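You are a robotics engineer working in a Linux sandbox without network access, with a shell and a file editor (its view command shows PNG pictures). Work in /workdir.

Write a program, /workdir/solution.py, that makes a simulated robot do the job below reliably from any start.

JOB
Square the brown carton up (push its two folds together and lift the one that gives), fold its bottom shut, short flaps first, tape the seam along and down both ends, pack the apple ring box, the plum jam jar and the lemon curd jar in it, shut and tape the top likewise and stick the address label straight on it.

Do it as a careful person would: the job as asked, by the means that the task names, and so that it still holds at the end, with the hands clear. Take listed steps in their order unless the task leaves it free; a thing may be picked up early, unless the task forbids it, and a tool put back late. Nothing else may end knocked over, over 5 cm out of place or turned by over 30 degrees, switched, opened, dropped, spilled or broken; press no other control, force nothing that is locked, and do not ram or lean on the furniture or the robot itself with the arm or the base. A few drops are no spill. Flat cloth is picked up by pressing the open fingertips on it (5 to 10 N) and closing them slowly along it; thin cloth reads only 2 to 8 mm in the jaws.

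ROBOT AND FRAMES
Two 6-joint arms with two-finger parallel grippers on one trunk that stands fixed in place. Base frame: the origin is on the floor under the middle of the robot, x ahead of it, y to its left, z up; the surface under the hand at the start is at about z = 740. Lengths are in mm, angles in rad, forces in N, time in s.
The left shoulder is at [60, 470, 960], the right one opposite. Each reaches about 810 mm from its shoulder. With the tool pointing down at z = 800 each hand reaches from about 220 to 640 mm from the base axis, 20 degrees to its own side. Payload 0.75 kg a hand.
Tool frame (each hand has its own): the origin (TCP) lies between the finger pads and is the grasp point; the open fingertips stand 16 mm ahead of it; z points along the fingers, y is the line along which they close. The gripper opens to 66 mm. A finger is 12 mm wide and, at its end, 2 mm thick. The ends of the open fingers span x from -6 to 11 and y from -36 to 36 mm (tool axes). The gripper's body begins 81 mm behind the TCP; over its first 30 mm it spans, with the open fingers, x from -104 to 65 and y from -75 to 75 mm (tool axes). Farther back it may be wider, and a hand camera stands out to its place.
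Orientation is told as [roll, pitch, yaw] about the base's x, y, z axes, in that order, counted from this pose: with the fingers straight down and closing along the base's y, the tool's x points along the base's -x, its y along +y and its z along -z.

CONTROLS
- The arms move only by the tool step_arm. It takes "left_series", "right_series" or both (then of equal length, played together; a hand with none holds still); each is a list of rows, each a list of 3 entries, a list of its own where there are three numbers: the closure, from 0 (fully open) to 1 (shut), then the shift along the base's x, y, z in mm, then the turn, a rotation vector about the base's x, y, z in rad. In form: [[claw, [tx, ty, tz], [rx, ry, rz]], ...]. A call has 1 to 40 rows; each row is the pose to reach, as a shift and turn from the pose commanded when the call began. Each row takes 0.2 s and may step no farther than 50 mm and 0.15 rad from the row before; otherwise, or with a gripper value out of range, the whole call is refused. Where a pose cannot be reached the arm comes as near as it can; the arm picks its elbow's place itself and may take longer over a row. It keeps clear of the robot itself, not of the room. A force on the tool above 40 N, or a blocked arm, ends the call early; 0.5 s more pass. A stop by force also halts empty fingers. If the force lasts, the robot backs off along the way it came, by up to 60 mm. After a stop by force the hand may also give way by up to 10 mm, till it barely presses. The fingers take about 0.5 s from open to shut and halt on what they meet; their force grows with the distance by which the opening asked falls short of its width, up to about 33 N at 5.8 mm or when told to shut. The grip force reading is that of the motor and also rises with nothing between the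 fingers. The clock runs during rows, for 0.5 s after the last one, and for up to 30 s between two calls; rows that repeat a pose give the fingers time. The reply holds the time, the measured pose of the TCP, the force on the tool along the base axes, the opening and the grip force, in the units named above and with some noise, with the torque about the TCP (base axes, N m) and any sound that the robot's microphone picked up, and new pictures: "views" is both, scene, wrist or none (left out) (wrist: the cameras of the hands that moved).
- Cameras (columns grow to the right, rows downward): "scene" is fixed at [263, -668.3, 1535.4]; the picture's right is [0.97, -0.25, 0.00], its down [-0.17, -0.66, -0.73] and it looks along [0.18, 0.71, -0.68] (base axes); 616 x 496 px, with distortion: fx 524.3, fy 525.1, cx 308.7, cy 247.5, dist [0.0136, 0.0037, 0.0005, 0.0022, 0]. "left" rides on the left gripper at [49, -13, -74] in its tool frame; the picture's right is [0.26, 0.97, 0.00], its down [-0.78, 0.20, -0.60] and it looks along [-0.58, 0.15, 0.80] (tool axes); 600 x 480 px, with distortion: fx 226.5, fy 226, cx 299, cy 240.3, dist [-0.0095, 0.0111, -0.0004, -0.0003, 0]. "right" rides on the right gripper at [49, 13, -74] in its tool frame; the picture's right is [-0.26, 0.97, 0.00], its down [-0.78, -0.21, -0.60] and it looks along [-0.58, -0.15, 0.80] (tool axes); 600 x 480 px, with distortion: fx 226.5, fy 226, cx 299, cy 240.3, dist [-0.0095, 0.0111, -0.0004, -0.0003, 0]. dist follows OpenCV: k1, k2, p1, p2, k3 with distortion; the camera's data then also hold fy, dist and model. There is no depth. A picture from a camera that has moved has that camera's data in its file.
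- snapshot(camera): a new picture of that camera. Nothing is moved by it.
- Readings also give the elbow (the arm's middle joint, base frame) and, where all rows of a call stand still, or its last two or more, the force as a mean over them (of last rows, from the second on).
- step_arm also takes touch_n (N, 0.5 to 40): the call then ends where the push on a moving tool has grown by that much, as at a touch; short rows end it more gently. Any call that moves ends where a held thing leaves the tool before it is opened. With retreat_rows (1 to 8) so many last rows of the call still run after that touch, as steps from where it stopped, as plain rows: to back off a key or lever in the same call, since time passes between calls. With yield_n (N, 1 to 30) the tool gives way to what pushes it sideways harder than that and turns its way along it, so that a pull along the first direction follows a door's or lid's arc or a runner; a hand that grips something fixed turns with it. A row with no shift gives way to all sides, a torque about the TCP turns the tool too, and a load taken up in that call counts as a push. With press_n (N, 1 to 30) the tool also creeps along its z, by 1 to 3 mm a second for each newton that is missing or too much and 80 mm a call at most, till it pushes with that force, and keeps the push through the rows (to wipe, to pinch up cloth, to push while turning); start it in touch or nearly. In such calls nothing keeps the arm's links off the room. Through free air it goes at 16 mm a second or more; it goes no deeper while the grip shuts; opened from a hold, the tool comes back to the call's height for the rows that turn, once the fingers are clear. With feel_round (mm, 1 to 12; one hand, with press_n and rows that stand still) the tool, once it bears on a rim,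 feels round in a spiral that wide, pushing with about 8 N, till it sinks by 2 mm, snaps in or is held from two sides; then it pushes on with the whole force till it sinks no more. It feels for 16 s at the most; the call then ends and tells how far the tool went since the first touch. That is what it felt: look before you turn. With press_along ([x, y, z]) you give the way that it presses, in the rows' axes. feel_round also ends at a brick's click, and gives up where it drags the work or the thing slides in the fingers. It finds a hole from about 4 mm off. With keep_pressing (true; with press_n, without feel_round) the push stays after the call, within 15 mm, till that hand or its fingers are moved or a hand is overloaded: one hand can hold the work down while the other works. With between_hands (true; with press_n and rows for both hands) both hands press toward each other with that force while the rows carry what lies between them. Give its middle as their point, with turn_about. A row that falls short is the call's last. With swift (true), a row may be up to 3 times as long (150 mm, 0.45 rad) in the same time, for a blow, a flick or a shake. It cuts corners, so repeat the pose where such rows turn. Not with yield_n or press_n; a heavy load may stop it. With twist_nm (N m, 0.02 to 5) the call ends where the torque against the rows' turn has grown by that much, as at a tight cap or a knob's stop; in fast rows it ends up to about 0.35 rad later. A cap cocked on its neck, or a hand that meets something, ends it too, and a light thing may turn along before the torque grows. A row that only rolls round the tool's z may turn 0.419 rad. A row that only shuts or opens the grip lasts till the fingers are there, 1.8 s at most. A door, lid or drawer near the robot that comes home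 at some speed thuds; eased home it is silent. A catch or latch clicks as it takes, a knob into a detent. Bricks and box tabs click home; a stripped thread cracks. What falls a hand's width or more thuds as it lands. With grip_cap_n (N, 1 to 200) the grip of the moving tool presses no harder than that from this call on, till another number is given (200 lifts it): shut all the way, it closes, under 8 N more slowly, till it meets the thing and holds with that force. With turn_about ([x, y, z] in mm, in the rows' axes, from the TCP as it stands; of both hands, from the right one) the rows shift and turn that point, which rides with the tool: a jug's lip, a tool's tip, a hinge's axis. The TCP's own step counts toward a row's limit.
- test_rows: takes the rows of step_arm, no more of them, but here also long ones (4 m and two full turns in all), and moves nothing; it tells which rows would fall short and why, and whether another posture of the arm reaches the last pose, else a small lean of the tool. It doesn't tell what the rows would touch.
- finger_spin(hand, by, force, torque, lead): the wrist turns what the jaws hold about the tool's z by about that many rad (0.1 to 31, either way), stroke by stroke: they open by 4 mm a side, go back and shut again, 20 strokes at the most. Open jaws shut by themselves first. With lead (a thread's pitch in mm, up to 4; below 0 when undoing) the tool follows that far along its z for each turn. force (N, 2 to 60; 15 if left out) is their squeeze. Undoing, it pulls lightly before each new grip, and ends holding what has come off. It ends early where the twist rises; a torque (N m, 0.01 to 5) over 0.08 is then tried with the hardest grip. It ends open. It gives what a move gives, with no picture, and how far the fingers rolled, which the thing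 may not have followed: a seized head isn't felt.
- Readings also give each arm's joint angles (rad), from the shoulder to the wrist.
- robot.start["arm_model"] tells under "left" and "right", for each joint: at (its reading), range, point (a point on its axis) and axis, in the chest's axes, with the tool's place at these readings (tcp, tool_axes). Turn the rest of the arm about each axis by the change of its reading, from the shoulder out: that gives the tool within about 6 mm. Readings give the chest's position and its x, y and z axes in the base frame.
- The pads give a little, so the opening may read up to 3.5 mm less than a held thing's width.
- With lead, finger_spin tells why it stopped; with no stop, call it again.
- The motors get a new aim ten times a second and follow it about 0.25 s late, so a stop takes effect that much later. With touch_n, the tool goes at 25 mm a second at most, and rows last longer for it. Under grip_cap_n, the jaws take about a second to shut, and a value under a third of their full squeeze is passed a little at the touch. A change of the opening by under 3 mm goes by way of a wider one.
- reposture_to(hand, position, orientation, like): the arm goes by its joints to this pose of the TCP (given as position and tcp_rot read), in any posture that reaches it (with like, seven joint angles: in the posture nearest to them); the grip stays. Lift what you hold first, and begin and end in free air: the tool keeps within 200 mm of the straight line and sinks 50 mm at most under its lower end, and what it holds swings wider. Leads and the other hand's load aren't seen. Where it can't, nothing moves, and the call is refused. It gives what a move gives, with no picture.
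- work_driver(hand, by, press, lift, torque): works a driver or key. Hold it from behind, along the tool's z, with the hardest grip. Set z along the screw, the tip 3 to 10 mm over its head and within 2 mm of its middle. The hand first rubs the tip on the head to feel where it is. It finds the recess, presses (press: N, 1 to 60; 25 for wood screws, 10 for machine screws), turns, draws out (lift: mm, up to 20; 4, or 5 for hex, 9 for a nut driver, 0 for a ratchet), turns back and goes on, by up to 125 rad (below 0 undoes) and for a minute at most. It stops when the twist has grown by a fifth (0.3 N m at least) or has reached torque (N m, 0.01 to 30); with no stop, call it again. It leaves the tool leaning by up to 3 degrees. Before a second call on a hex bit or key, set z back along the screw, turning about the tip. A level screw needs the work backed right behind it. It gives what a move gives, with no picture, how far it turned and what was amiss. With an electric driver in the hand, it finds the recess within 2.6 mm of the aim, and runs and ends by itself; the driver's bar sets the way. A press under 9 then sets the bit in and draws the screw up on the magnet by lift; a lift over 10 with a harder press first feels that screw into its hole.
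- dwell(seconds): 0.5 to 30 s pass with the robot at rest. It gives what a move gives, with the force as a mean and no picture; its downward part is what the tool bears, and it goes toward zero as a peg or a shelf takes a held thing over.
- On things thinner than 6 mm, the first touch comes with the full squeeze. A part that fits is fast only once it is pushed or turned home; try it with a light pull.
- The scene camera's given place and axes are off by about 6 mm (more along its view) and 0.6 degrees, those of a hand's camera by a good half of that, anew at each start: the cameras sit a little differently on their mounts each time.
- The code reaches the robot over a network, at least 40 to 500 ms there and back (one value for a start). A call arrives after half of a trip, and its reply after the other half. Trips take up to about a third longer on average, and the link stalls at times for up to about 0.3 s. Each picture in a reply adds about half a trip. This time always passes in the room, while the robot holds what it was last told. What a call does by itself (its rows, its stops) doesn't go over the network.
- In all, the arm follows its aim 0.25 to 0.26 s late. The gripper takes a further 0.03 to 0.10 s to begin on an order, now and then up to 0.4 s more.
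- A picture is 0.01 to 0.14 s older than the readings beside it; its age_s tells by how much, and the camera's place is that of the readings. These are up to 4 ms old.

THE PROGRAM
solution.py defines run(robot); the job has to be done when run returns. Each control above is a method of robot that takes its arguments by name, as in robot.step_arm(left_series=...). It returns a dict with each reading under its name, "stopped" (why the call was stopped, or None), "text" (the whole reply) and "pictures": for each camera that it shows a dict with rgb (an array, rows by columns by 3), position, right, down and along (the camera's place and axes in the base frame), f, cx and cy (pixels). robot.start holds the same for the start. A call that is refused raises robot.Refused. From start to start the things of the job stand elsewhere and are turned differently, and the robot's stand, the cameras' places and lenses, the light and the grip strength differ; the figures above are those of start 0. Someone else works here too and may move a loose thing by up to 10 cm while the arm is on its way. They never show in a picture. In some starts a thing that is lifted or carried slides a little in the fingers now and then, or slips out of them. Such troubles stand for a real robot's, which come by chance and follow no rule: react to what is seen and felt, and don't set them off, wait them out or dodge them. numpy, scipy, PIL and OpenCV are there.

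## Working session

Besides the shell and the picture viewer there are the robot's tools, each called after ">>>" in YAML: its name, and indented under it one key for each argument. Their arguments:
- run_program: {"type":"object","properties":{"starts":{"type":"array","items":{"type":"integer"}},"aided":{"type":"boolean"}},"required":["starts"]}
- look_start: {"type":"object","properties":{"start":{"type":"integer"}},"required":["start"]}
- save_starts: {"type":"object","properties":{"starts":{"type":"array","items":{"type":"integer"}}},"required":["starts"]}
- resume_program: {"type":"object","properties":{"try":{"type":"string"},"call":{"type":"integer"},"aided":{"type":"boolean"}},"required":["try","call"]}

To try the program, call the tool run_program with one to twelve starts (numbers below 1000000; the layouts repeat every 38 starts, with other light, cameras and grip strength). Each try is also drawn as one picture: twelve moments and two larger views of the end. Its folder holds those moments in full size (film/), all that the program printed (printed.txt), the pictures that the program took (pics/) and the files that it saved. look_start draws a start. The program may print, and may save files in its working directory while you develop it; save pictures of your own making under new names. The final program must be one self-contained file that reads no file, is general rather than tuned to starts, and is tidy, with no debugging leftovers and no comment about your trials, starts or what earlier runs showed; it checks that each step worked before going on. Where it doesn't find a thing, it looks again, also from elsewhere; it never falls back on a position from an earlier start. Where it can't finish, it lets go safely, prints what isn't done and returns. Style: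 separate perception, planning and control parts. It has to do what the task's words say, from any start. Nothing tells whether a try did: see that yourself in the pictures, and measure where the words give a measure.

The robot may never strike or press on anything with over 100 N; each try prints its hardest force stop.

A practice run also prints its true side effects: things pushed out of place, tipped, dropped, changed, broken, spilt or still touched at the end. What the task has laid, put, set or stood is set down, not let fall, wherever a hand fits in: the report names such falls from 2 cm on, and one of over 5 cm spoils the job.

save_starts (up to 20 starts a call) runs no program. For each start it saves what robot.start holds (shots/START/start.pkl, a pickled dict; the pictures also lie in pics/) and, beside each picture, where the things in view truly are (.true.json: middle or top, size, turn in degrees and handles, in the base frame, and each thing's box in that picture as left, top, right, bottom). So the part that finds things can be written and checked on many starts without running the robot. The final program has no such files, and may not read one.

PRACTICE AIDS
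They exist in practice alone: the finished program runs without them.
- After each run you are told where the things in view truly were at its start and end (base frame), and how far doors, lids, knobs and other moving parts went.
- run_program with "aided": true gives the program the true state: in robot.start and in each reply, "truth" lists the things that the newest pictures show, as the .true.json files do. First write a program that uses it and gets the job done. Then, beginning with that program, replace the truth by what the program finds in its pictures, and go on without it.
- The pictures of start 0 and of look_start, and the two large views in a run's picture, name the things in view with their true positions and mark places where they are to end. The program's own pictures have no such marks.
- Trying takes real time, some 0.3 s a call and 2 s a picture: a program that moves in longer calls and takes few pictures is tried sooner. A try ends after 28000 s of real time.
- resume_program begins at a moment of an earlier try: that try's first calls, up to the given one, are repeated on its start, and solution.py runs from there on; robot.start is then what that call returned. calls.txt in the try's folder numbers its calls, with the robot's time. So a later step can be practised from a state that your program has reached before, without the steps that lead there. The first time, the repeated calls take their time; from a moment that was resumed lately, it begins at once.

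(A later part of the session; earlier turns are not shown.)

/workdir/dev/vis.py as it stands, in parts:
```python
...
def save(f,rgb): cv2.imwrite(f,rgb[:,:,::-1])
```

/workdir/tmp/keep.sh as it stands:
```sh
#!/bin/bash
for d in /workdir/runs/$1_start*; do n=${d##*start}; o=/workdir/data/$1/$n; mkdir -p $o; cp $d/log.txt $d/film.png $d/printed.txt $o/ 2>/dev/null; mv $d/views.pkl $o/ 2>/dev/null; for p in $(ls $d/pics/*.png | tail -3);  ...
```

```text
truly, at the end (base frame, mm): brown carton middle [392.0, 22.0, 744.0], turned -88.0 degrees; apple ring box middle [492.0, 197.0, 771.0], turned -78.0 degrees; plum jam jar middle [371.0, 258.0, 775.0], turned -71.0 degrees; lemon curd jar middle [632.0, 130.0, 775.0], turned -108.0 degrees; address label middle [625.0, 253.0, 815.0], turned -92.0 degrees; brown carton back bottom flap middle [305.0, -48.0, 893.0], turned to 0.0 degrees (shut 90.0, open 0.0); brown carton right bottom flap middle [311.0, -121.0, 817.0], turned to -0.0 degrees (shut 90.0, open 0.0); brown carton left bottom flap middle [305.0, 92.0, 819.0], turned to 0.0 degrees (shut 90.0, open 0.0); brown carton back wall middle [393.0, -45.0, 893.0], turned to 114.8 degrees (shut 90.0, open 0.0); brown carton right wall middle [396.0, -118.0, 818.0], turned to 65.2 degrees (shut 90.0, open 0.0); brown carton left wall middle [389.0, 95.0, 819.0], turned to 65.2 degrees (shut 90.0, open 0.0); brown carton front bottom flap middle [303.0, 19.0, 744.0], turned to 0.1 degrees (shut 90.0, open 0.0); brown carton back top flap middle [482.0, -43.0, 893.0], turned to 0.0 degrees (shut 90.0, open 0.0); brown carton right top flap middle [480.0, -116.0, 817.0], turned to 0.0 degrees (shut 90.0, open 0.0); brown carton left top flap middle [474.0, 97.0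, 819.0], turned to -0.0 degrees (shut 90.0, open 0.0)
truly, parts that move: brown carton left bottom flap turns from 90 (shut) to 0 (open) degrees: 0 at the start, 0 to 0 on the way, 0 at the end; brown carton left wall turns from 90 (shut) to 0 (open) degrees: 2 at the start, 2 to 135 on the way, 65.2 at the end; brown carton front bottom flap turns from 90 (shut) to 0 (open) degrees: 0 at the start, 0 to 0.1 on the way, 0.1 at the end; brown carton left top flap turns from 90 (shut) to 0 (open) degrees: 0 at the start, 0 to 0 on the way, -0 at the end; brown carton front top flap turns from 90 (shut) to 0 (open) degrees: 0 at the start, 0 to 0.2 on the way, 0.2 at the end; brown carton back bottom flap turns from 90 (shut) to 0 (open) degrees: 0 at the start, 0 to 0 on the way, 0 at the end; brown carton back wall turns from 90 (shut) to 0 (open) degrees: 178 at the start, 45 to 178 on the way, 114.8 at the end; brown carton right bottom flap turns from 90 (shut) to 0 (open) degrees: -0 at the start, -0 to -0 on the way, -0 at the end
Stopped: the carton is not to be seen as it should be. Not done: stand the carton bottom up, fold the bottom shut, tape the bottom, lay the carton down, stand the carton upright, pack the goods, fold the top shut, tape the top, stick the label on.

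start 189: the program ran to its end; ended at 1596 s after 725 calls; force stops 0; side effects: none; picture: runs/082_start189/film.png
truly, at the start (base frame, mm): brown carton middle [398.0, -149.0, 744.0], turned -84.0 degrees; apple ring box middle [385.0, 250.0, 771.0], turned -103.0 degrees; brown carton inside top [356.0, -153.0, 825.0], turned -84.0 degrees; plum jam jar middle [430.0, 140.0, 775.0], turned -93.0 degrees; lemon curd jar middle [616.0, 57.0, 775.0], turned 141.0 degrees; address label middle [564.0, 188.0, 815.0], turned -93.0 degrees; brown carton left bottom flap middle [311.0, -132.0, 750.0], turned to 0.0 degrees (shut 90.0, open 0.0); label feeder middle [590.0, 187.0, 777.0], turned -93.0 degrees; brown carton front bottom flap middle [310.0, -158.0, 744.0], turned to 0.0 degrees (shut 90.0, open 0.0); brown carton left wall middle [395.0, -124.0, 750.0], turned to 2.0 degrees (shut 90.0, open 0.0); brown carton back bottom flap middle [325.0, -317.0, 753.0], turned to 0.0 degrees (shut 90.0, open 0.0); brown carton left top flap middle [480.0, -116.0, 750.0], turned to 0.0 degrees (shut 90.0, open 0.0); brown carton right bottom flap middle [332.0, -341.0, 747.0], turned to -0.0 degrees (shut 90.0, open 0.0); brown carton back wall middle [414.0, -308.0, 753.0], turned to 178.0 degrees (shut 90.0, open 0.0); brown carton front top flap middle [486.0, -140.0, 744.0], turned to 0.0 degrees (shut 90.0, open 0.0); brown carton right wall middle [416.0, -333.0, 747.0], turned to 2.0 degrees (shut 90.0, open 0.0)
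truly, at the end (base frame, mm): brown carton middle [474.0, 15.0, 792.0], turned -31.0 degrees; address label middle [457.0, -23.0, 842.0], turned -120.0 degrees; brown carton back top flap middle [416.0, -94.0, 840.0], turned to 89.8 degrees (shut 90.0, open 0.0); brown carton back wall middle [395.0, -128.0, 792.0], turned to 92.4 degrees (shut 90.0, open 0.0); brown carton left top flap middle [379.0, -21.0, 836.0], turned to 89.9 degrees (shut 90.0, open 0.0); brown carton left wall middle [343.0, -2.0, 792.0], turned to 87.6 degrees (shut 90.0, open 0.0); brown carton front top flap middle [453.0, -20.0, 840.0], turned to 90.2 degrees (shut 90.0, open 0.0); brown carton right top flap middle [491.0, -92.0, 836.0], turned to 89.9 degrees (shut 90.0, open 0.0)
truly, parts that move: brown carton left bottom flap turns from 90 (shut) to 0 (open) degrees: 0 at the start, 0 to 111 on the way, 89.7 at the end; brown carton front bottom flap turns from 90 (shut) to 0 (open) degrees: 0 at the start, 0 to 90.3 on the way, 90 at the end; brown carton left wall turns from 90 (shut) to 0 (open) degrees: 2 at the start, 2 to 135 on the way, 87.6 at the end; brown carton back bottom flap turns from 90 (shut) to 0 (open) degrees: 0 at the start, -3.3 to 90.3 on the way, 90 at the end; brown carton left top flap turns from 90 (shut) to 0 (open) degrees: 0 at the start, 0 to 105.8 on the way, 89.9 at the end; brown carton right bottom flap turns from 90 (shut) to 0 (open) degrees: -0 at the start, -0 to 109.8 on the way, 89.7 at the end; brown carton back wall turns from 90 (shut) to 0 (open) degrees: 178 at the start, 45 to 178 on the way, 92.4 at the end; brown carton front top flap turns from 90 (shut) to 0 (open) degrees: 0 at the start, -1.4 to 90.3 on the way, 90.2 at the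 end
The carton is packed, taped and labelled.

start 190: the program ran to its end; ended at 1506 s after 759 calls; force stops 0; side effects: none; picture: runs/082_start190/film.png
truly, at the start (base frame, mm): brown carton middle [464.0, -14.0, 744.0], turned -89.0 degrees; apple ring box middle [409.0, 199.0, 771.0], turned 111.0 degrees; brown carton inside top [422.0, -15.0, 825.0], turned -89.0 degrees; plum jam jar middle [296.0, 109.0, 775.0], turned 28.0 degrees; lemon curd jar middle [309.0, 196.0, 775.0], turned 20.0 degrees; address label middle [569.0, 247.0, 815.0], turned -124.0 degrees; brown carton left bottom flap middle [379.0, 9.0, 750.0], turned to 0.0 degrees (shut 90.0, open 0.0); brown carton front bottom flap middle [376.0, -16.0, 744.0], turned to 0.0 degrees (shut 90.0, open 0.0); brown carton back bottom flap middle [379.0, -176.0, 753.0], turned to 0.0 degrees (shut 90.0, open 0.0); brown carton left wall middle [464.0, 11.0, 750.0], turned to 2.0 degrees (shut 90.0, open 0.0); brown carton back wall middle [467.0, -174.0, 753.0], turned to 178.0 degrees (shut 90.0, open 0.0); brown carton left top flap middle [549.0, 12.0, 750.0], turned to 0.0 degrees (shut 90.0, open 0.0); brown carton front top flap middle [553.0, -13.0, 744.0], turned to 0.0 degrees (shut 90.0, open 0.0); brown carton back top flap middle [556.0, -173.0, 753.0], turned to 0.0 degrees (shut 90.0, open 0.0); label feeder middle [590.0, 233.0, 777.0], turned -124.0 degrees
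truly, at the end (base frame, mm): brown carton middle [472.0, 15.0, 792.0], turned -31.0 degrees; address label middle [453.0, -22.0, 842.0], turned -122.0 degrees; brown carton back top flap middle [414.0, -94.0, 840.0], turned to 89.8 degrees (shut 90.0, open 0.0); brown carton back wall middle [393.0, -129.0, 792.0], turned to 92.4 degrees (shut 90.0, open 0.0); brown carton left top flap middle [376.0, -22.0, 836.0], turned to 89.9 degrees (shut 90.0, open 0.0); brown carton left wall middle [341.0, -2.0, 792.0], turned to 87.6 degrees (shut 90.0, open 0.0); brown carton front top flap middle [451.0, -20.0, 840.0], turned to 90.2 degrees (shut 90.0, open 0.0)
truly, parts that move: brown carton left bottom flap turns from 90 (shut) to 0 (open) degrees: 0 at the start, 0 to 113.4 on the way, 89.7 at the end; brown carton front bottom flap turns from 90 (shut) to 0 (open) degrees: 0 at the start, -1.1 to 90.3 on the way, 90 at the end; brown carton back bottom flap turns from 90 (shut) to 0 (open) degrees: 0 at the start, -2 to 90.3 on the way, 90 at the end; brown carton left wall turns from 90 (shut) to 0 (open) degrees: 2 at the start, 2 to 135 on the way, 87.6 at the end; brown carton back wall turns from 90 (shut) to 0 (open) degrees: 178 at the start, 45 to 178 on the way, 92.4 at the end; brown carton left top flap turns from 90 (shut) to 0 (open) degrees: 0 at the start, 0 to 105.7 on the way, 89.9 at the end; brown carton front top flap turns from 90 (shut) to 0 (open) degrees: 0 at the start, -1.5 to 90.3 on the way, 90.2 at the end; brown carton back top flap turns from 90 (shut) to 0 (open) degrees: 0 at the start, -1.3 to 90.3 on the way, 89.8 at the end
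The carton is packed, taped and labelled.

start 191: the program ran to its end; ended at 1342 s after 740 calls; force stops 0; side effects: none; picture: runs/082_start191/film.png
truly, at the start (base frame, mm): brown carton middle [386.0, -99.0, 744.0], turned -94.0 degrees; apple ring box middle [561.0, 125.0, 771.0], turned 14.0 degrees; brown carton inside top [344.0, -97.0, 825.0], turned -94.0 degrees; plum jam jar middle [293.0, 258.0, 775.0], turned 118.0 degrees; lemon curd jar middle [355.0, 160.0, 775.0], turned -49.0 degrees; address label middle [497.0, 257.0, 815.0], turned -89.0 degrees; brown carton left bottom flap middle [303.0, -69.0, 750.0], turned to 0.0 degrees (shut 90.0, open 0.0); brown carton left wall middle [387.0, -74.0, 750.0], turned to 2.0 degrees (shut 90.0, open 0.0); brown carton front bottom flap middle [297.0, -94.0, 744.0], turned to 0.0 degrees (shut 90.0, open 0.0); brown carton back bottom flap middle [287.0, -253.0, 753.0], turned to 0.0 degrees (shut 90.0, open 0.0); brown carton back wall middle [376.0, -259.0, 753.0], turned to 178.0 degrees (shut 90.0, open 0.0); brown carton left top flap middle [472.0, -79.0, 750.0], turned to 0.0 degrees (shut 90.0, open 0.0); brown carton front top flap middle [475.0, -105.0, 744.0], turned to 0.0 degrees (shut 90.0, open 0.0); label feeder middle [523.0, 258.0, 777.0], turned -89.0 degrees; brown carton back top flap middle [464.0, -264.0, 753.0], turned to 0.0 degrees (shut 90.0, open 0.0)
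truly, at the end (base frame, mm): brown carton middle [478.0, 17.0, 792.0], turned -30.0 degrees; address label middle [462.0, -20.0, 842.0], turned -120.0 degrees; brown carton back top flap middle [423.0, -93.0, 840.0], turned to 89.8 degrees (shut 90.0, open 0.0); brown carton back wall middle [402.0, -128.0, 792.0], turned to 92.4 degrees (shut 90.0, open 0.0); brown carton left top flap middle [384.0, -22.0, 836.0], turned to 89.9 degrees (shut 90.0, open 0.0); brown carton left wall middle [348.0, -3.0, 792.0], turned to 87.6 degrees (shut 90.0, open 0.0); brown carton front top flap middle [458.0, -19.0, 840.0], turned to 90.2 degrees (shut 90.0, open 0.0); brown carton right top flap middle [497.0, -90.0, 836.0], turned to 89.9 degrees (shut 90.0, open 0.0)
truly, parts that move: brown carton left bottom flap turns from 90 (shut) to 0 (open) degrees: 0 at the start, 0 to 110.2 on the way, 89.7 at the end; brown carton left wall turns from 90 (shut) to 0 (open) degrees: 2 at the start, 2 to 135 on the way, 87.6 at the end; brown carton front bottom flap turns from 90 (shut) to 0 (open) degrees: 0 at the start, -0.1 to 90.3 on the way, 90 at the end; brown carton back bottom flap turns from 90 (shut) to 0 (open) degrees: 0 at the start, -3.7 to 90.3 on the way, 90 at the end; brown carton back wall turns from 90 (shut) to 0 (open) degrees: 178 at the start, 45 to 178 on the way, 92.4 at the end; brown carton left top flap turns from 90 (shut) to 0 (open) degrees: 0 at the start, 0 to 106.2 on the way, 89.9 at the end; brown carton front top flap turns from 90 (shut) to 0 (open) degrees: 0 at the start, -1.2 to 90.3 on the way, 90.2 at the end; brown carton back top flap turns from 90 (shut) to 0 (open) degrees: 0 at the start, -1.7 to 90.3 on the way, 89.8 at the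 end
The carton is packed, taped and labelled.

start 192: the program ran to its end; ended at 802 s after 366 calls; force stops 0; side effects: none; picture: runs/082_start192/film.png
truly, at the start (base frame, mm): brown carton middle [467.0, -153.0, 744.0], turned -106.0 degrees; apple ring box middle [487.0, 88.0, 771.0], turned -7.0 degrees; brown carton inside top [426.0, -141.0, 825.0], turned -106.0 degrees; plum jam jar middle [327.0, 144.0, 775.0], turned 47.0 degrees; lemon curd jar middle [599.0, 82.0, 775.0], turned -172.0 degrees; address label middle [511.0, 201.0, 815.0], turned -94.0 degrees; label feeder middle [537.0, 199.0, 777.0], turned -94.0 degrees; brown carton left bottom flap middle [392.0, -105.0, 750.0], turned to 0.0 degrees (shut 90.0, open 0.0); brown carton front bottom flap middle [381.0, -128.0, 744.0], turned to 0.0 degrees (shut 90.0, open 0.0); brown carton back bottom flap middle [337.0, -282.0, 753.0], turned to 0.0 degrees (shut 90.0, open 0.0); brown carton right bottom flap middle [334.0, -307.0, 747.0], turned to -0.0 degrees (shut 90.0, open 0.0); brown carton left wall middle [474.0, -129.0, 750.0], turned to 2.0 degrees (shut 90.0, open 0.0); brown carton back wall middle [423.0, -306.0, 753.0], turned to 178.0 degrees (shut 90.0, open 0.0); brown carton right wall middle [416.0, -331.0, 747.0], turned to 2.0 degrees (shut 90.0, open 0.0); brown carton left top flap middle [555.0, -152.0, 750.0], turned to 0.0 degrees (shut 90.0, open 0.0); brown carton front top flap middle [552.0, -177.0, 744.0], turned to 0.0 degrees (shut 90.0, open 0.0)
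truly, at the end (base frame, mm): brown carton middle [396.0, -35.0, 871.0], turned 158.0 degrees; apple ring box middle [487.0, 88.0, 771.0], turned -7.0 degrees; brown carton inside top [366.0, -111.0, 913.0], turned 158.0 degrees; plum jam jar middle [327.0, 144.0, 775.0], turned 47.0 degrees; lemon curd jar middle [599.0, 82.0, 775.0], turned -172.0 degrees; address label middle [511.0, 201.0, 815.0], turned -94.0 degrees; brown carton right bottom flap middle [301.0, -87.0, 915.0], turned to 90.0 degrees (shut 90.0, open 0.0); brown carton back bottom flap middle [346.0, -148.0, 919.0], turned to 90.0 degrees (shut 90.0, open 0.0); brown carton back wall middle [331.0, -185.0, 871.0], turned to 91.8 degrees (shut 90.0, open 0.0); brown carton right wall middle [264.0, -71.0, 871.0], turned to 88.2 degrees (shut 90.0, open 0.0); brown carton front bottom flap middle [381.0, -73.0, 919.0], turned to 90.3 degrees (shut 90.0, open 0.0); brown carton left bottom flap middle [425.0, -134.0, 915.0], turned to 90.0 degrees (shut 90.0, open 0.0); brown carton right top flap middle [264.0, -70.0, 786.0], turned to 0.2 degrees (shut 90.0, open 0.0); brown carton back top flap middle [331.0, -184.0, 782.0], turned to 1.8 degrees (shut 90.0, open 0.0); brown carton left wall middle [462.0, -150.0, 871.0], turned to 88.2 degrees (shut 90.0, open 0.0); brown carton left top flap middle [462.0, -150.0, 786.0], turned to 0.0 degrees (shut 90.0, open 0.0)
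truly, parts that move: brown carton left bottom flap turns from 90 (shut) to 0 (open) degrees: 0 at the start, 0 to 113 on the way, 90 at the end; brown carton front bottom flap turns from 90 (shut) to 0 (open) degrees: 0 at the start, -0.9 to 90.3 on the way, 90.3 at the end; brown carton back bottom flap turns from 90 (shut) to 0 (open) degrees: 0 at the start, -1.9 to 90.3 on the way, 90 at the end; brown carton right bottom flap turns from 90 (shut) to 0 (open) degrees: -0 at the start, -0 to 135.6 on the way, 90 at the end; brown carton left wall turns from 90 (shut) to 0 (open) degrees: 2 at the start, 2 to 135 on the way, 88.2 at the end; brown carton back wall turns from 90 (shut) to 0 (open) degrees: 178 at the start, 45 to 178 on the way, 91.8 at the end; brown carton right wall turns from 90 (shut) to 0 (open) degrees: 2 at the start, 2 to 135 on the way, 88.2 at the end; brown carton left top flap turns from 90 (shut) to 0 (open) degrees: 0 at the start, 0 to 0 on the way, 0 at the end
Stopped: the right hand cannot get to [ 678. -516.  834.]. Not done: tape the bottom, lay the carton down, stand the carton upright, pack the goods, fold the top shut, tape the top, stick the label on.

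start 193: the program ran to its end; ended at 1493 s after 720 calls; force stops 0; side effects: none; picture: runs/082_start193/film.png
truly, at the start (base frame, mm): brown carton middle [410.0, -145.0, 744.0], turned -77.0 degrees; apple ring box middle [453.0, 57.0, 771.0], turned 2.0 degrees; brown carton inside top [369.0, -154.0, 825.0], turned -77.0 degrees; plum jam jar middle [325.0, 125.0, 775.0], turned 28.0 degrees; lemon curd jar middle [421.0, 177.0, 775.0], turned -145.0 degrees; address label middle [546.0, 197.0, 815.0], turned -96.0 degrees; brown carton left bottom flap middle [321.0, -139.0, 750.0], turned to 0.0 degrees (shut 90.0, open 0.0); brown carton front bottom flap middle [323.0, -164.0, 744.0], turned to 0.0 degrees (shut 90.0, open 0.0); brown carton left wall middle [404.0, -120.0, 750.0], turned to 2.0 degrees (shut 90.0, open 0.0); brown carton left top flap middle [487.0, -101.0, 750.0], turned to 0.0 degrees (shut 90.0, open 0.0); brown carton front top flap middle [497.0, -125.0, 744.0], turned to 0.0 degrees (shut 90.0, open 0.0); brown carton back bottom flap middle [359.0, -320.0, 753.0], turned to 0.0 degrees (shut 90.0, open 0.0); brown carton back wall middle [445.0, -301.0, 753.0], turned to 178.0 degrees (shut 90.0, open 0.0); label feeder middle [572.0, 194.0, 777.0], turned -96.0 degrees; brown carton back top flap middle [532.0, -281.0, 753.0], turned to 0.0 degrees (shut 90.0, open 0.0)
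truly, at the end (base frame, mm): brown carton middle [476.0, 18.0, 792.0], turned -31.0 degrees; address label middle [457.0, -19.0, 842.0], turned -121.0 degrees; brown carton back top flap middle [417.0, -90.0, 840.0], turned to 89.7 degrees (shut 90.0, open 0.0); brown carton back wall middle [396.0, -125.0, 792.0], turned to 91.6 degrees (shut 90.0, open 0.0); brown carton left top flap middle [379.0, -19.0, 836.0], turned to 89.9 degrees (shut 90.0, open 0.0); brown carton left wall middle [344.0, 0.0, 792.0], turned to 88.4 degrees (shut 90.0, open 0.0); brown carton front top flap middle [455.0, -17.0, 840.0], turned to 90.2 degrees (shut 90.0, open 0.0)
truly, parts that move: brown carton left bottom flap turns from 90 (shut) to 0 (open) degrees: 0 at the start, 0 to 113.5 on the way, 89.7 at the end; brown carton front bottom flap turns from 90 (shut) to 0 (open) degrees: 0 at the start, -0.4 to 90.3 on the way, 90 at the end; brown carton left wall turns from 90 (shut) to 0 (open) degrees: 2 at the start, 2 to 135 on the way, 88.4 at the end; brown carton left top flap turns from 90 (shut) to 0 (open) degrees: 0 at the start, 0 to 106.6 on the way, 89.9 at the end; brown carton front top flap turns from 90 (shut) to 0 (open) degrees: 0 at the start, -0.4 to 90.3 on the way, 90.2 at the end; brown carton back bottom flap turns from 90 (shut) to 0 (open) degrees: 0 at the start, -2.4 to 90.3 on the way, 90 at the end; brown carton back wall turns from 90 (shut) to 0 (open) degrees: 178 at the start, 45 to 178 on the way, 91.6 at the end; brown carton back top flap turns from 90 (shut) to 0 (open) degrees: 0 at the start, -1.5 to 90.3 on the way, 89.7 at the end
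The carton is packed, taped and labelled.
```

```bash
cd /workdir; tmp/keep.sh 082; for s in 187 188 192; do echo "# $s"; ls runs/082_start$s/pics/*.png | tail -14 | xargs -n1 basename | tr '\n' ' '; echo; tail -22 runs/082_start$s/calls.txt | cut -c1-120 | tr '\n' ';'; echo; done
```

```text
# 187
475_right.png 480_scene.png 481_left.png 482_right.png 493_scene.png 494_left.png 495_right.png 496_scene.png 497_left.png 498_right.png 501_scene.png 502_left.png 506_scene.png 507_left.png 
462 888.4 s snapshot;463 888.6 s snapshot;464 893.0 s snapshot;465 893.2 s snapshot;466 893.4 s snapshot;467 895.8 s step_arm;468 901.2 s step_arm;469 901.4 s snapshot;470 901.6 s snapshot;471 904.3 s step_arm;472 905.3 s step_arm;473 906.4 s step_arm;474 906.5 s snapshot;475 906.7 s snapshot;476 909.4 s step_arm;477 911.4 s step_arm;478 913.5 s step_arm;479 915.8 s step_arm;480 917.8 s step_arm;481 919.0 s step_arm;482 924.8 s step_arm;483 926.0 s step_arm;
# 188
065_left.png 066_right.png 070_scene.png 071_left.png 072_right.png 100_scene.png 101_left.png 102_right.png 105_right.png 108_right.png 111_scene.png 113_left.png 117_left.png 119_scene.png 
78 220.5 s step_arm;79 220.7 s snapshot;80 220.9 s snapshot;81 221.2 s snapshot;82 238.1 s step_arm;83 238.3 s snapshot;84 247.1 s step_arm;85 248.6 s step_arm;86 248.8 s snapshot;87 256.0 s step_arm;88 256.2 s snapshot;89 266.6 s step_arm;90 266.8 s snapshot;91 275.6 s step_arm;92 281.7 s step_arm;93 281.9 s snapshot;94 287.5 s step_arm;95 287.7 s snapshot;96 297.9 s step_arm;97 300.0 s step_arm;98 301.3 s step_arm;99 302.6 s step_arm;
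# 192
318_right.png 320_scene.png 321_right.png 325_right.png 328_right.png 329_scene.png 330_left.png 331_right.png 342_right.png 369_right.png 381_scene.png 383_right.png 389_scene.png 390_right.png 
345 745.6 s step_arm;346 747.1 s step_arm;347 748.5 s step_arm;348 751.0 s step_arm;349 752.9 s step_arm;350 755.8 s step_arm;351 758.9 s step_arm;352 759.0 s snapshot;353 760.8 s step_arm;354 761.0 s snapshot;355 772.5 s step_arm;356 776.7 s step_arm;357 778.4 s dwell;358 780.1 s step_arm;359 781.4 s step_arm;360 781.6 s snapshot;361 781.8 s snapshot;362 786.3 s step_arm;363 788.6 s step_arm;364 796.0 s step_arm;365 797.1 s step_arm;366 801.6 s step_arm;
```

View /workdir/runs/082_start188/film.png

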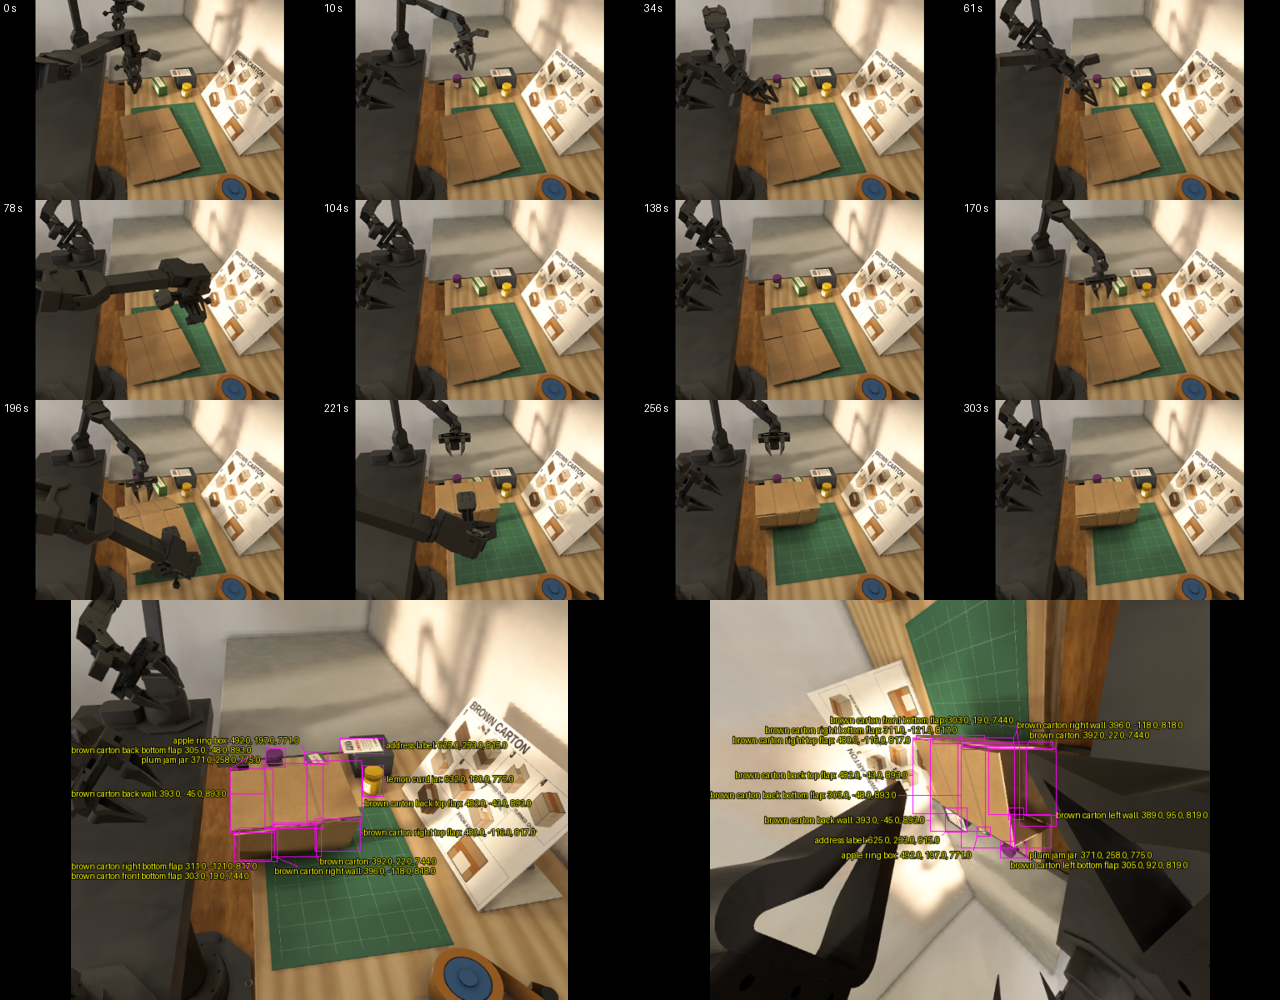

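View /workdir/runs/082_start192/film.png

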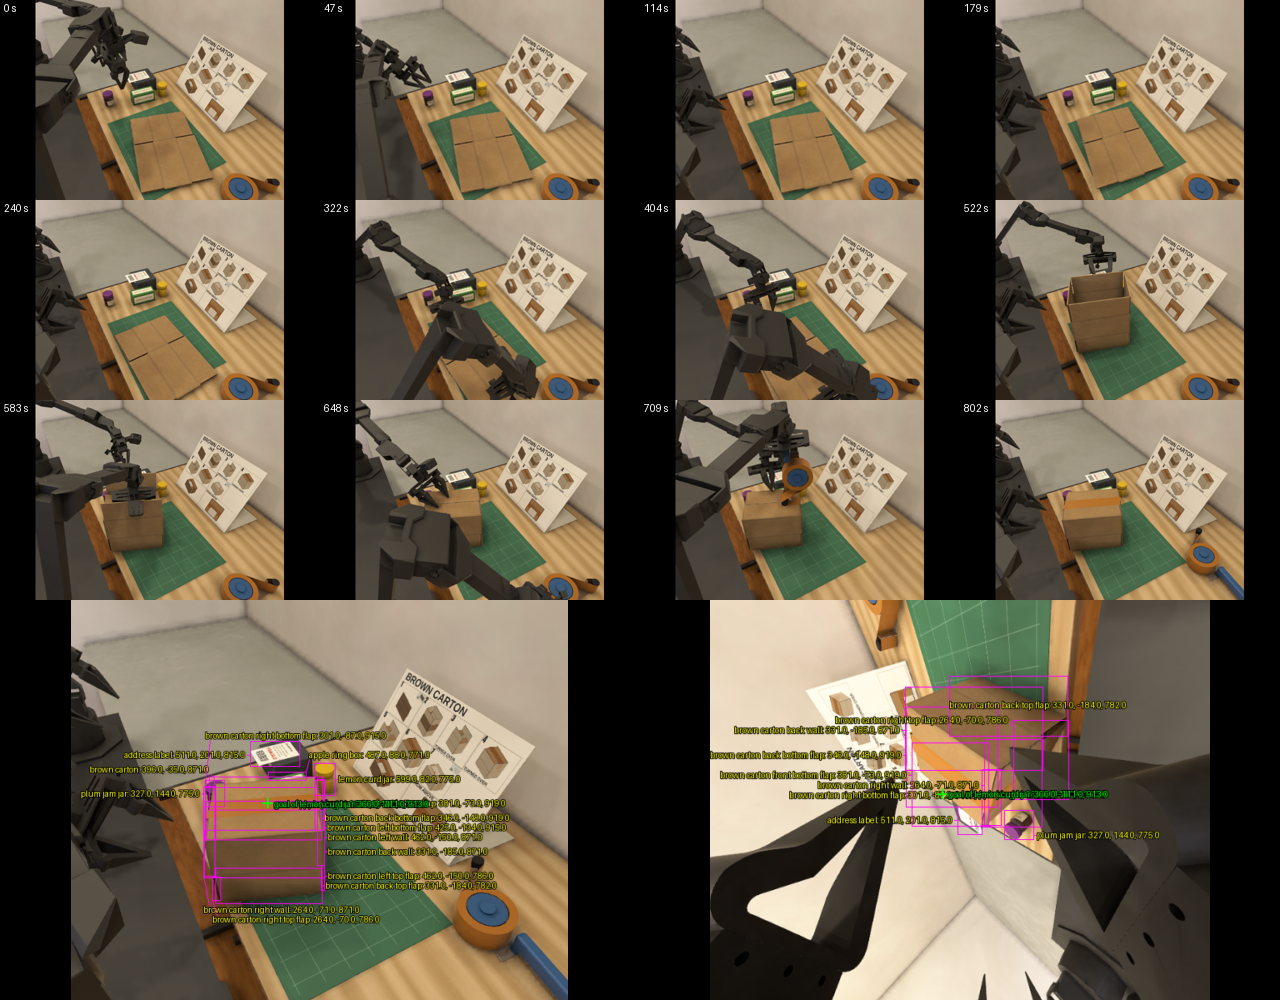

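View /workdir/runs/082_start187/film.png

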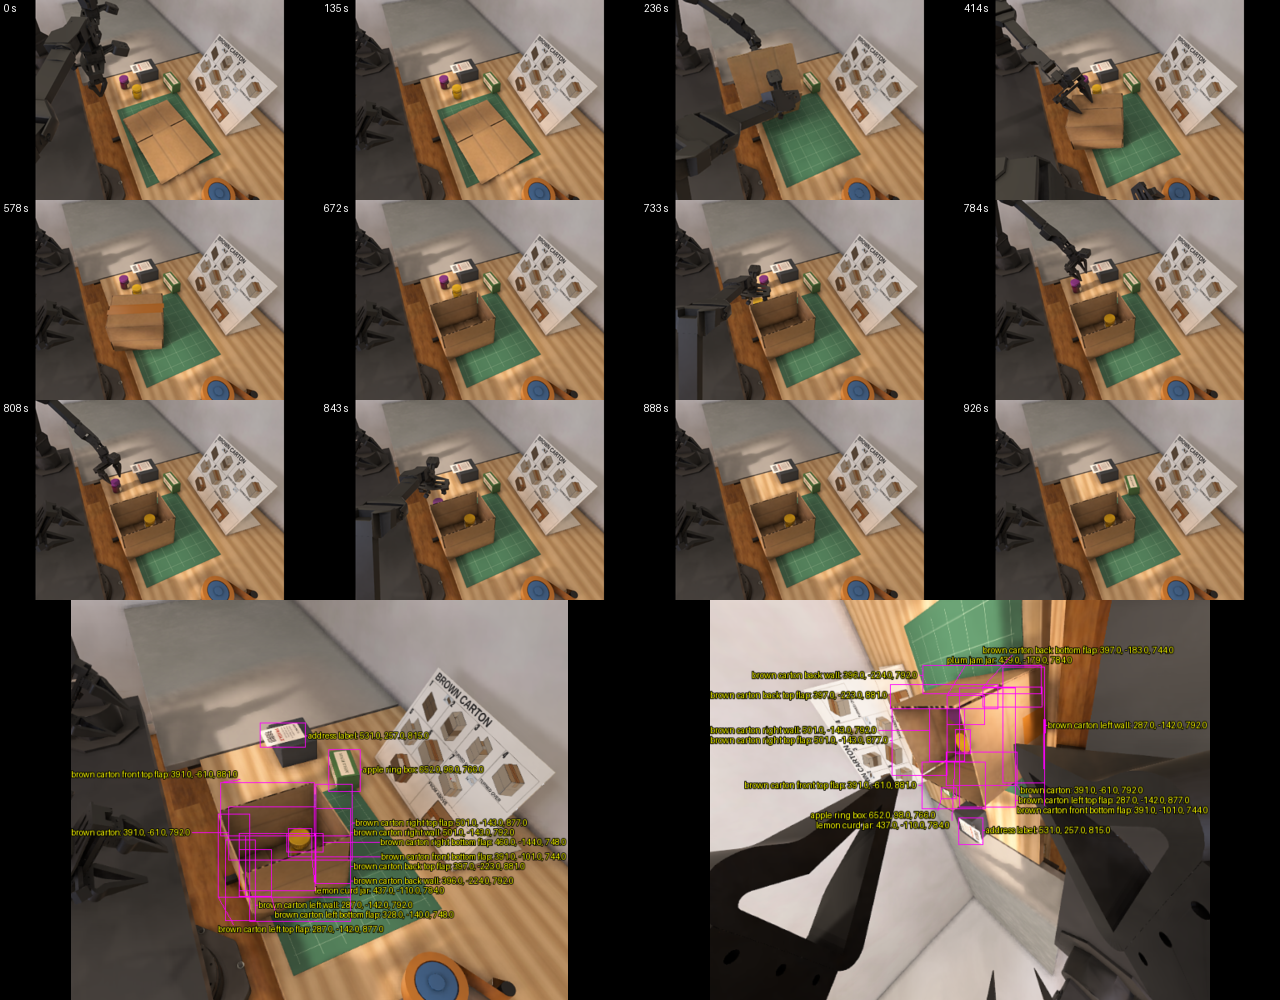

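```bash
cd /workdir; cat > tmp/m.py <<'EOF'
import sys
from PIL import Image
fs=sys.argv[2:]; n=3 if len(fs)>4 else 2; w,h=(480,384) if n==3 else (600,480)
im=Image.new('RGB',(w*n,h*((len(fs)+n-1)//n)))
for i,f in enumerate(fs): im.paste(Image.open(f).convert('RGB').resize((w,h)),(w*(i%n),h*(i//n)))
im.save(sys.argv[1])
EOF
a=runs/082_start187/pics; b=runs/082_start192/pics; c=runs/082_start188/pics; python3 tmp/m.py tmp/a.png $a/506_scene.png $a/507_left.png $b/389_scene.png $b/390_right.png $c/071_left.png $c/072_right.png; sed -n 54,79p runs/082_start188/calls.txt | tr '\n' ';'; ls runs/082_start188/film; sed -n '/^GUN_GRIP/,/^def gun_axes/p' src/4_plan.py; grep -n "def lying_gun" -A5 src/2_things.py; grep -n "^def find(" -A42 src/2_things.py
```

```text
54 176.1 s snapshot;55 176.4 s snapshot;56 180.0 s step_arm;57 181.8 s step_arm;58 182.9 s step_arm;59 184.0 s step_arm;60 185.1 s step_arm;61 186.8 s step_arm;62 188.5 s step_arm;63 190.2 s step_arm;64 192.0 s step_arm;65 193.9 s step_arm;66 195.6 s step_arm;67 197.7 s step_arm;68 199.8 s step_arm;69 201.9 s step_arm;70 203.2 s step_arm;71 207.3 s step_arm;72 208.7 s step_arm;73 210.8 s step_arm;74 213.1 s step_arm;75 214.8 s step_arm;76 216.4 s step_arm;77 218.8 s step_arm;78 220.5 s step_arm;79 220.7 s snapshot;00_0s.png
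01_10s.png
02_34s.png
03_61s.png
04_78s.png
05_104s.png
06_138s.png
07_170s.png
08_196s.png
09_221s.png
10_256s.png
11_303s.png
GUN_GRIP = Pose(vec(-41, -16, -6), lean(X, 45) @ turn(Z, 180))    # the tool in the gun's frame


def compose(a, b):
    return Pose(a.p + a.R @ b.p, a.R @ b.R)


def inverse(a):
    return Pose(-a.p @ a.R, a.R.T)


def lying_gun(place):
    return Pose(level(place, GUN_HEIGHT), turn(Z, place[2]))


def at_gun(chain, place, in_hand, near=None):
    """Pose that holds the lying gun, turned a little to keep off the joints' limits and near a posture."""
    def room(pose):
        postures = [chain.solve(moved(pose, Z * z), False) for z in (0, 60)]
        least = min(0.1, *map(chain.room, postures))
        return -1 if least > 0 and near is not None and np.abs(postures[1] - near).max() > 1 else least

    p, R = compose(lying_gun(place), inverse(in_hand))
    return max((Pose(p, turn(Z, turned) @ R) for turned in (0, 3, -3, 6, -6, 9, -9)), key=room)


def gun_axes(carton, slant):
179:def find(views, name, middle, half, mat, *expected):
180-    """Place (x, y, yaw) of a thing that rests within half of a middle, or None.
181-
182-    Colours tell roughly where it is; of the fits from there and from an expected place, the best counts.
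183-    """
184-    def model(x):
185-        return placed(kind.lines, level(x, 0), turn(Z, x[2])), ()
186-
187-    kind = KINDS[name]
188-    layers, seen, points = from_above(views, kind.top, middle, half + max(kind.size) / 2, 3 + half // 150)
189-    patches = kind.patches
190-    if name == FLAT_CARTON:
191-        on_mat = (np.abs(points - mat)[..., :2] < MAT_HALF - 8).all(axis=2)
192-        layers["cover"] = seen * (on_mat * (1 - layers["green"]) - layers["green"])
193-        patches = [("cover", 1, 0, 0, 370, 254)]
194-    x, score = best_match(layers, patches, kind.yaws, points)
195-    if score < 0.45:
196-        return None
197-    starts = [x, *expected]
198-    if name == GUN:    # seen from aside, its handle's flank looks like the handle's top
199-        starts += [x + level((turn(Z, x[2]) - turn(Z, x[2] + by)) @ vec(34, 10, 0), by) for by in (-16, 16)]
200-    starts = [slide(views, *model(start), start, 12, 5 * (len(kind.yaws) > 1)) for start in starts]
201-    found = max((fit(views, model, start, vec(10, 10, 5)) for start in starts), key=lambda f: f.count * f.share)
202-    return found.x if found.share > 0.4 and found.count > 20 else None
203-
204-
205-NEAR_FLAP, FAR_FLAP, LEFT_FLAP, RIGHT_FLAP = range(4)
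206-OPEN, SHUT = (0,) * 4, (90,) * 4
207-
208-
209-class Carton(namedtuple("Carton", "x y yaw skew rolls bottom top")):
210-    """The opened carton after some quarter rolls: 0 lying, 1 bottom up, 2 lying, 3 upright.
211-
212-    For each end it holds the angles by which the four flaps are folded in (None: not known).
213-    """
214-
215-    LONG, SHORT, FLAP = 107.0, 81.5, 80.0    # from the middle to the walls; a flap's length
216-
217-    @property
218-    def e(self):
219-        return heading(self.yaw)
220-
221-    @property
```

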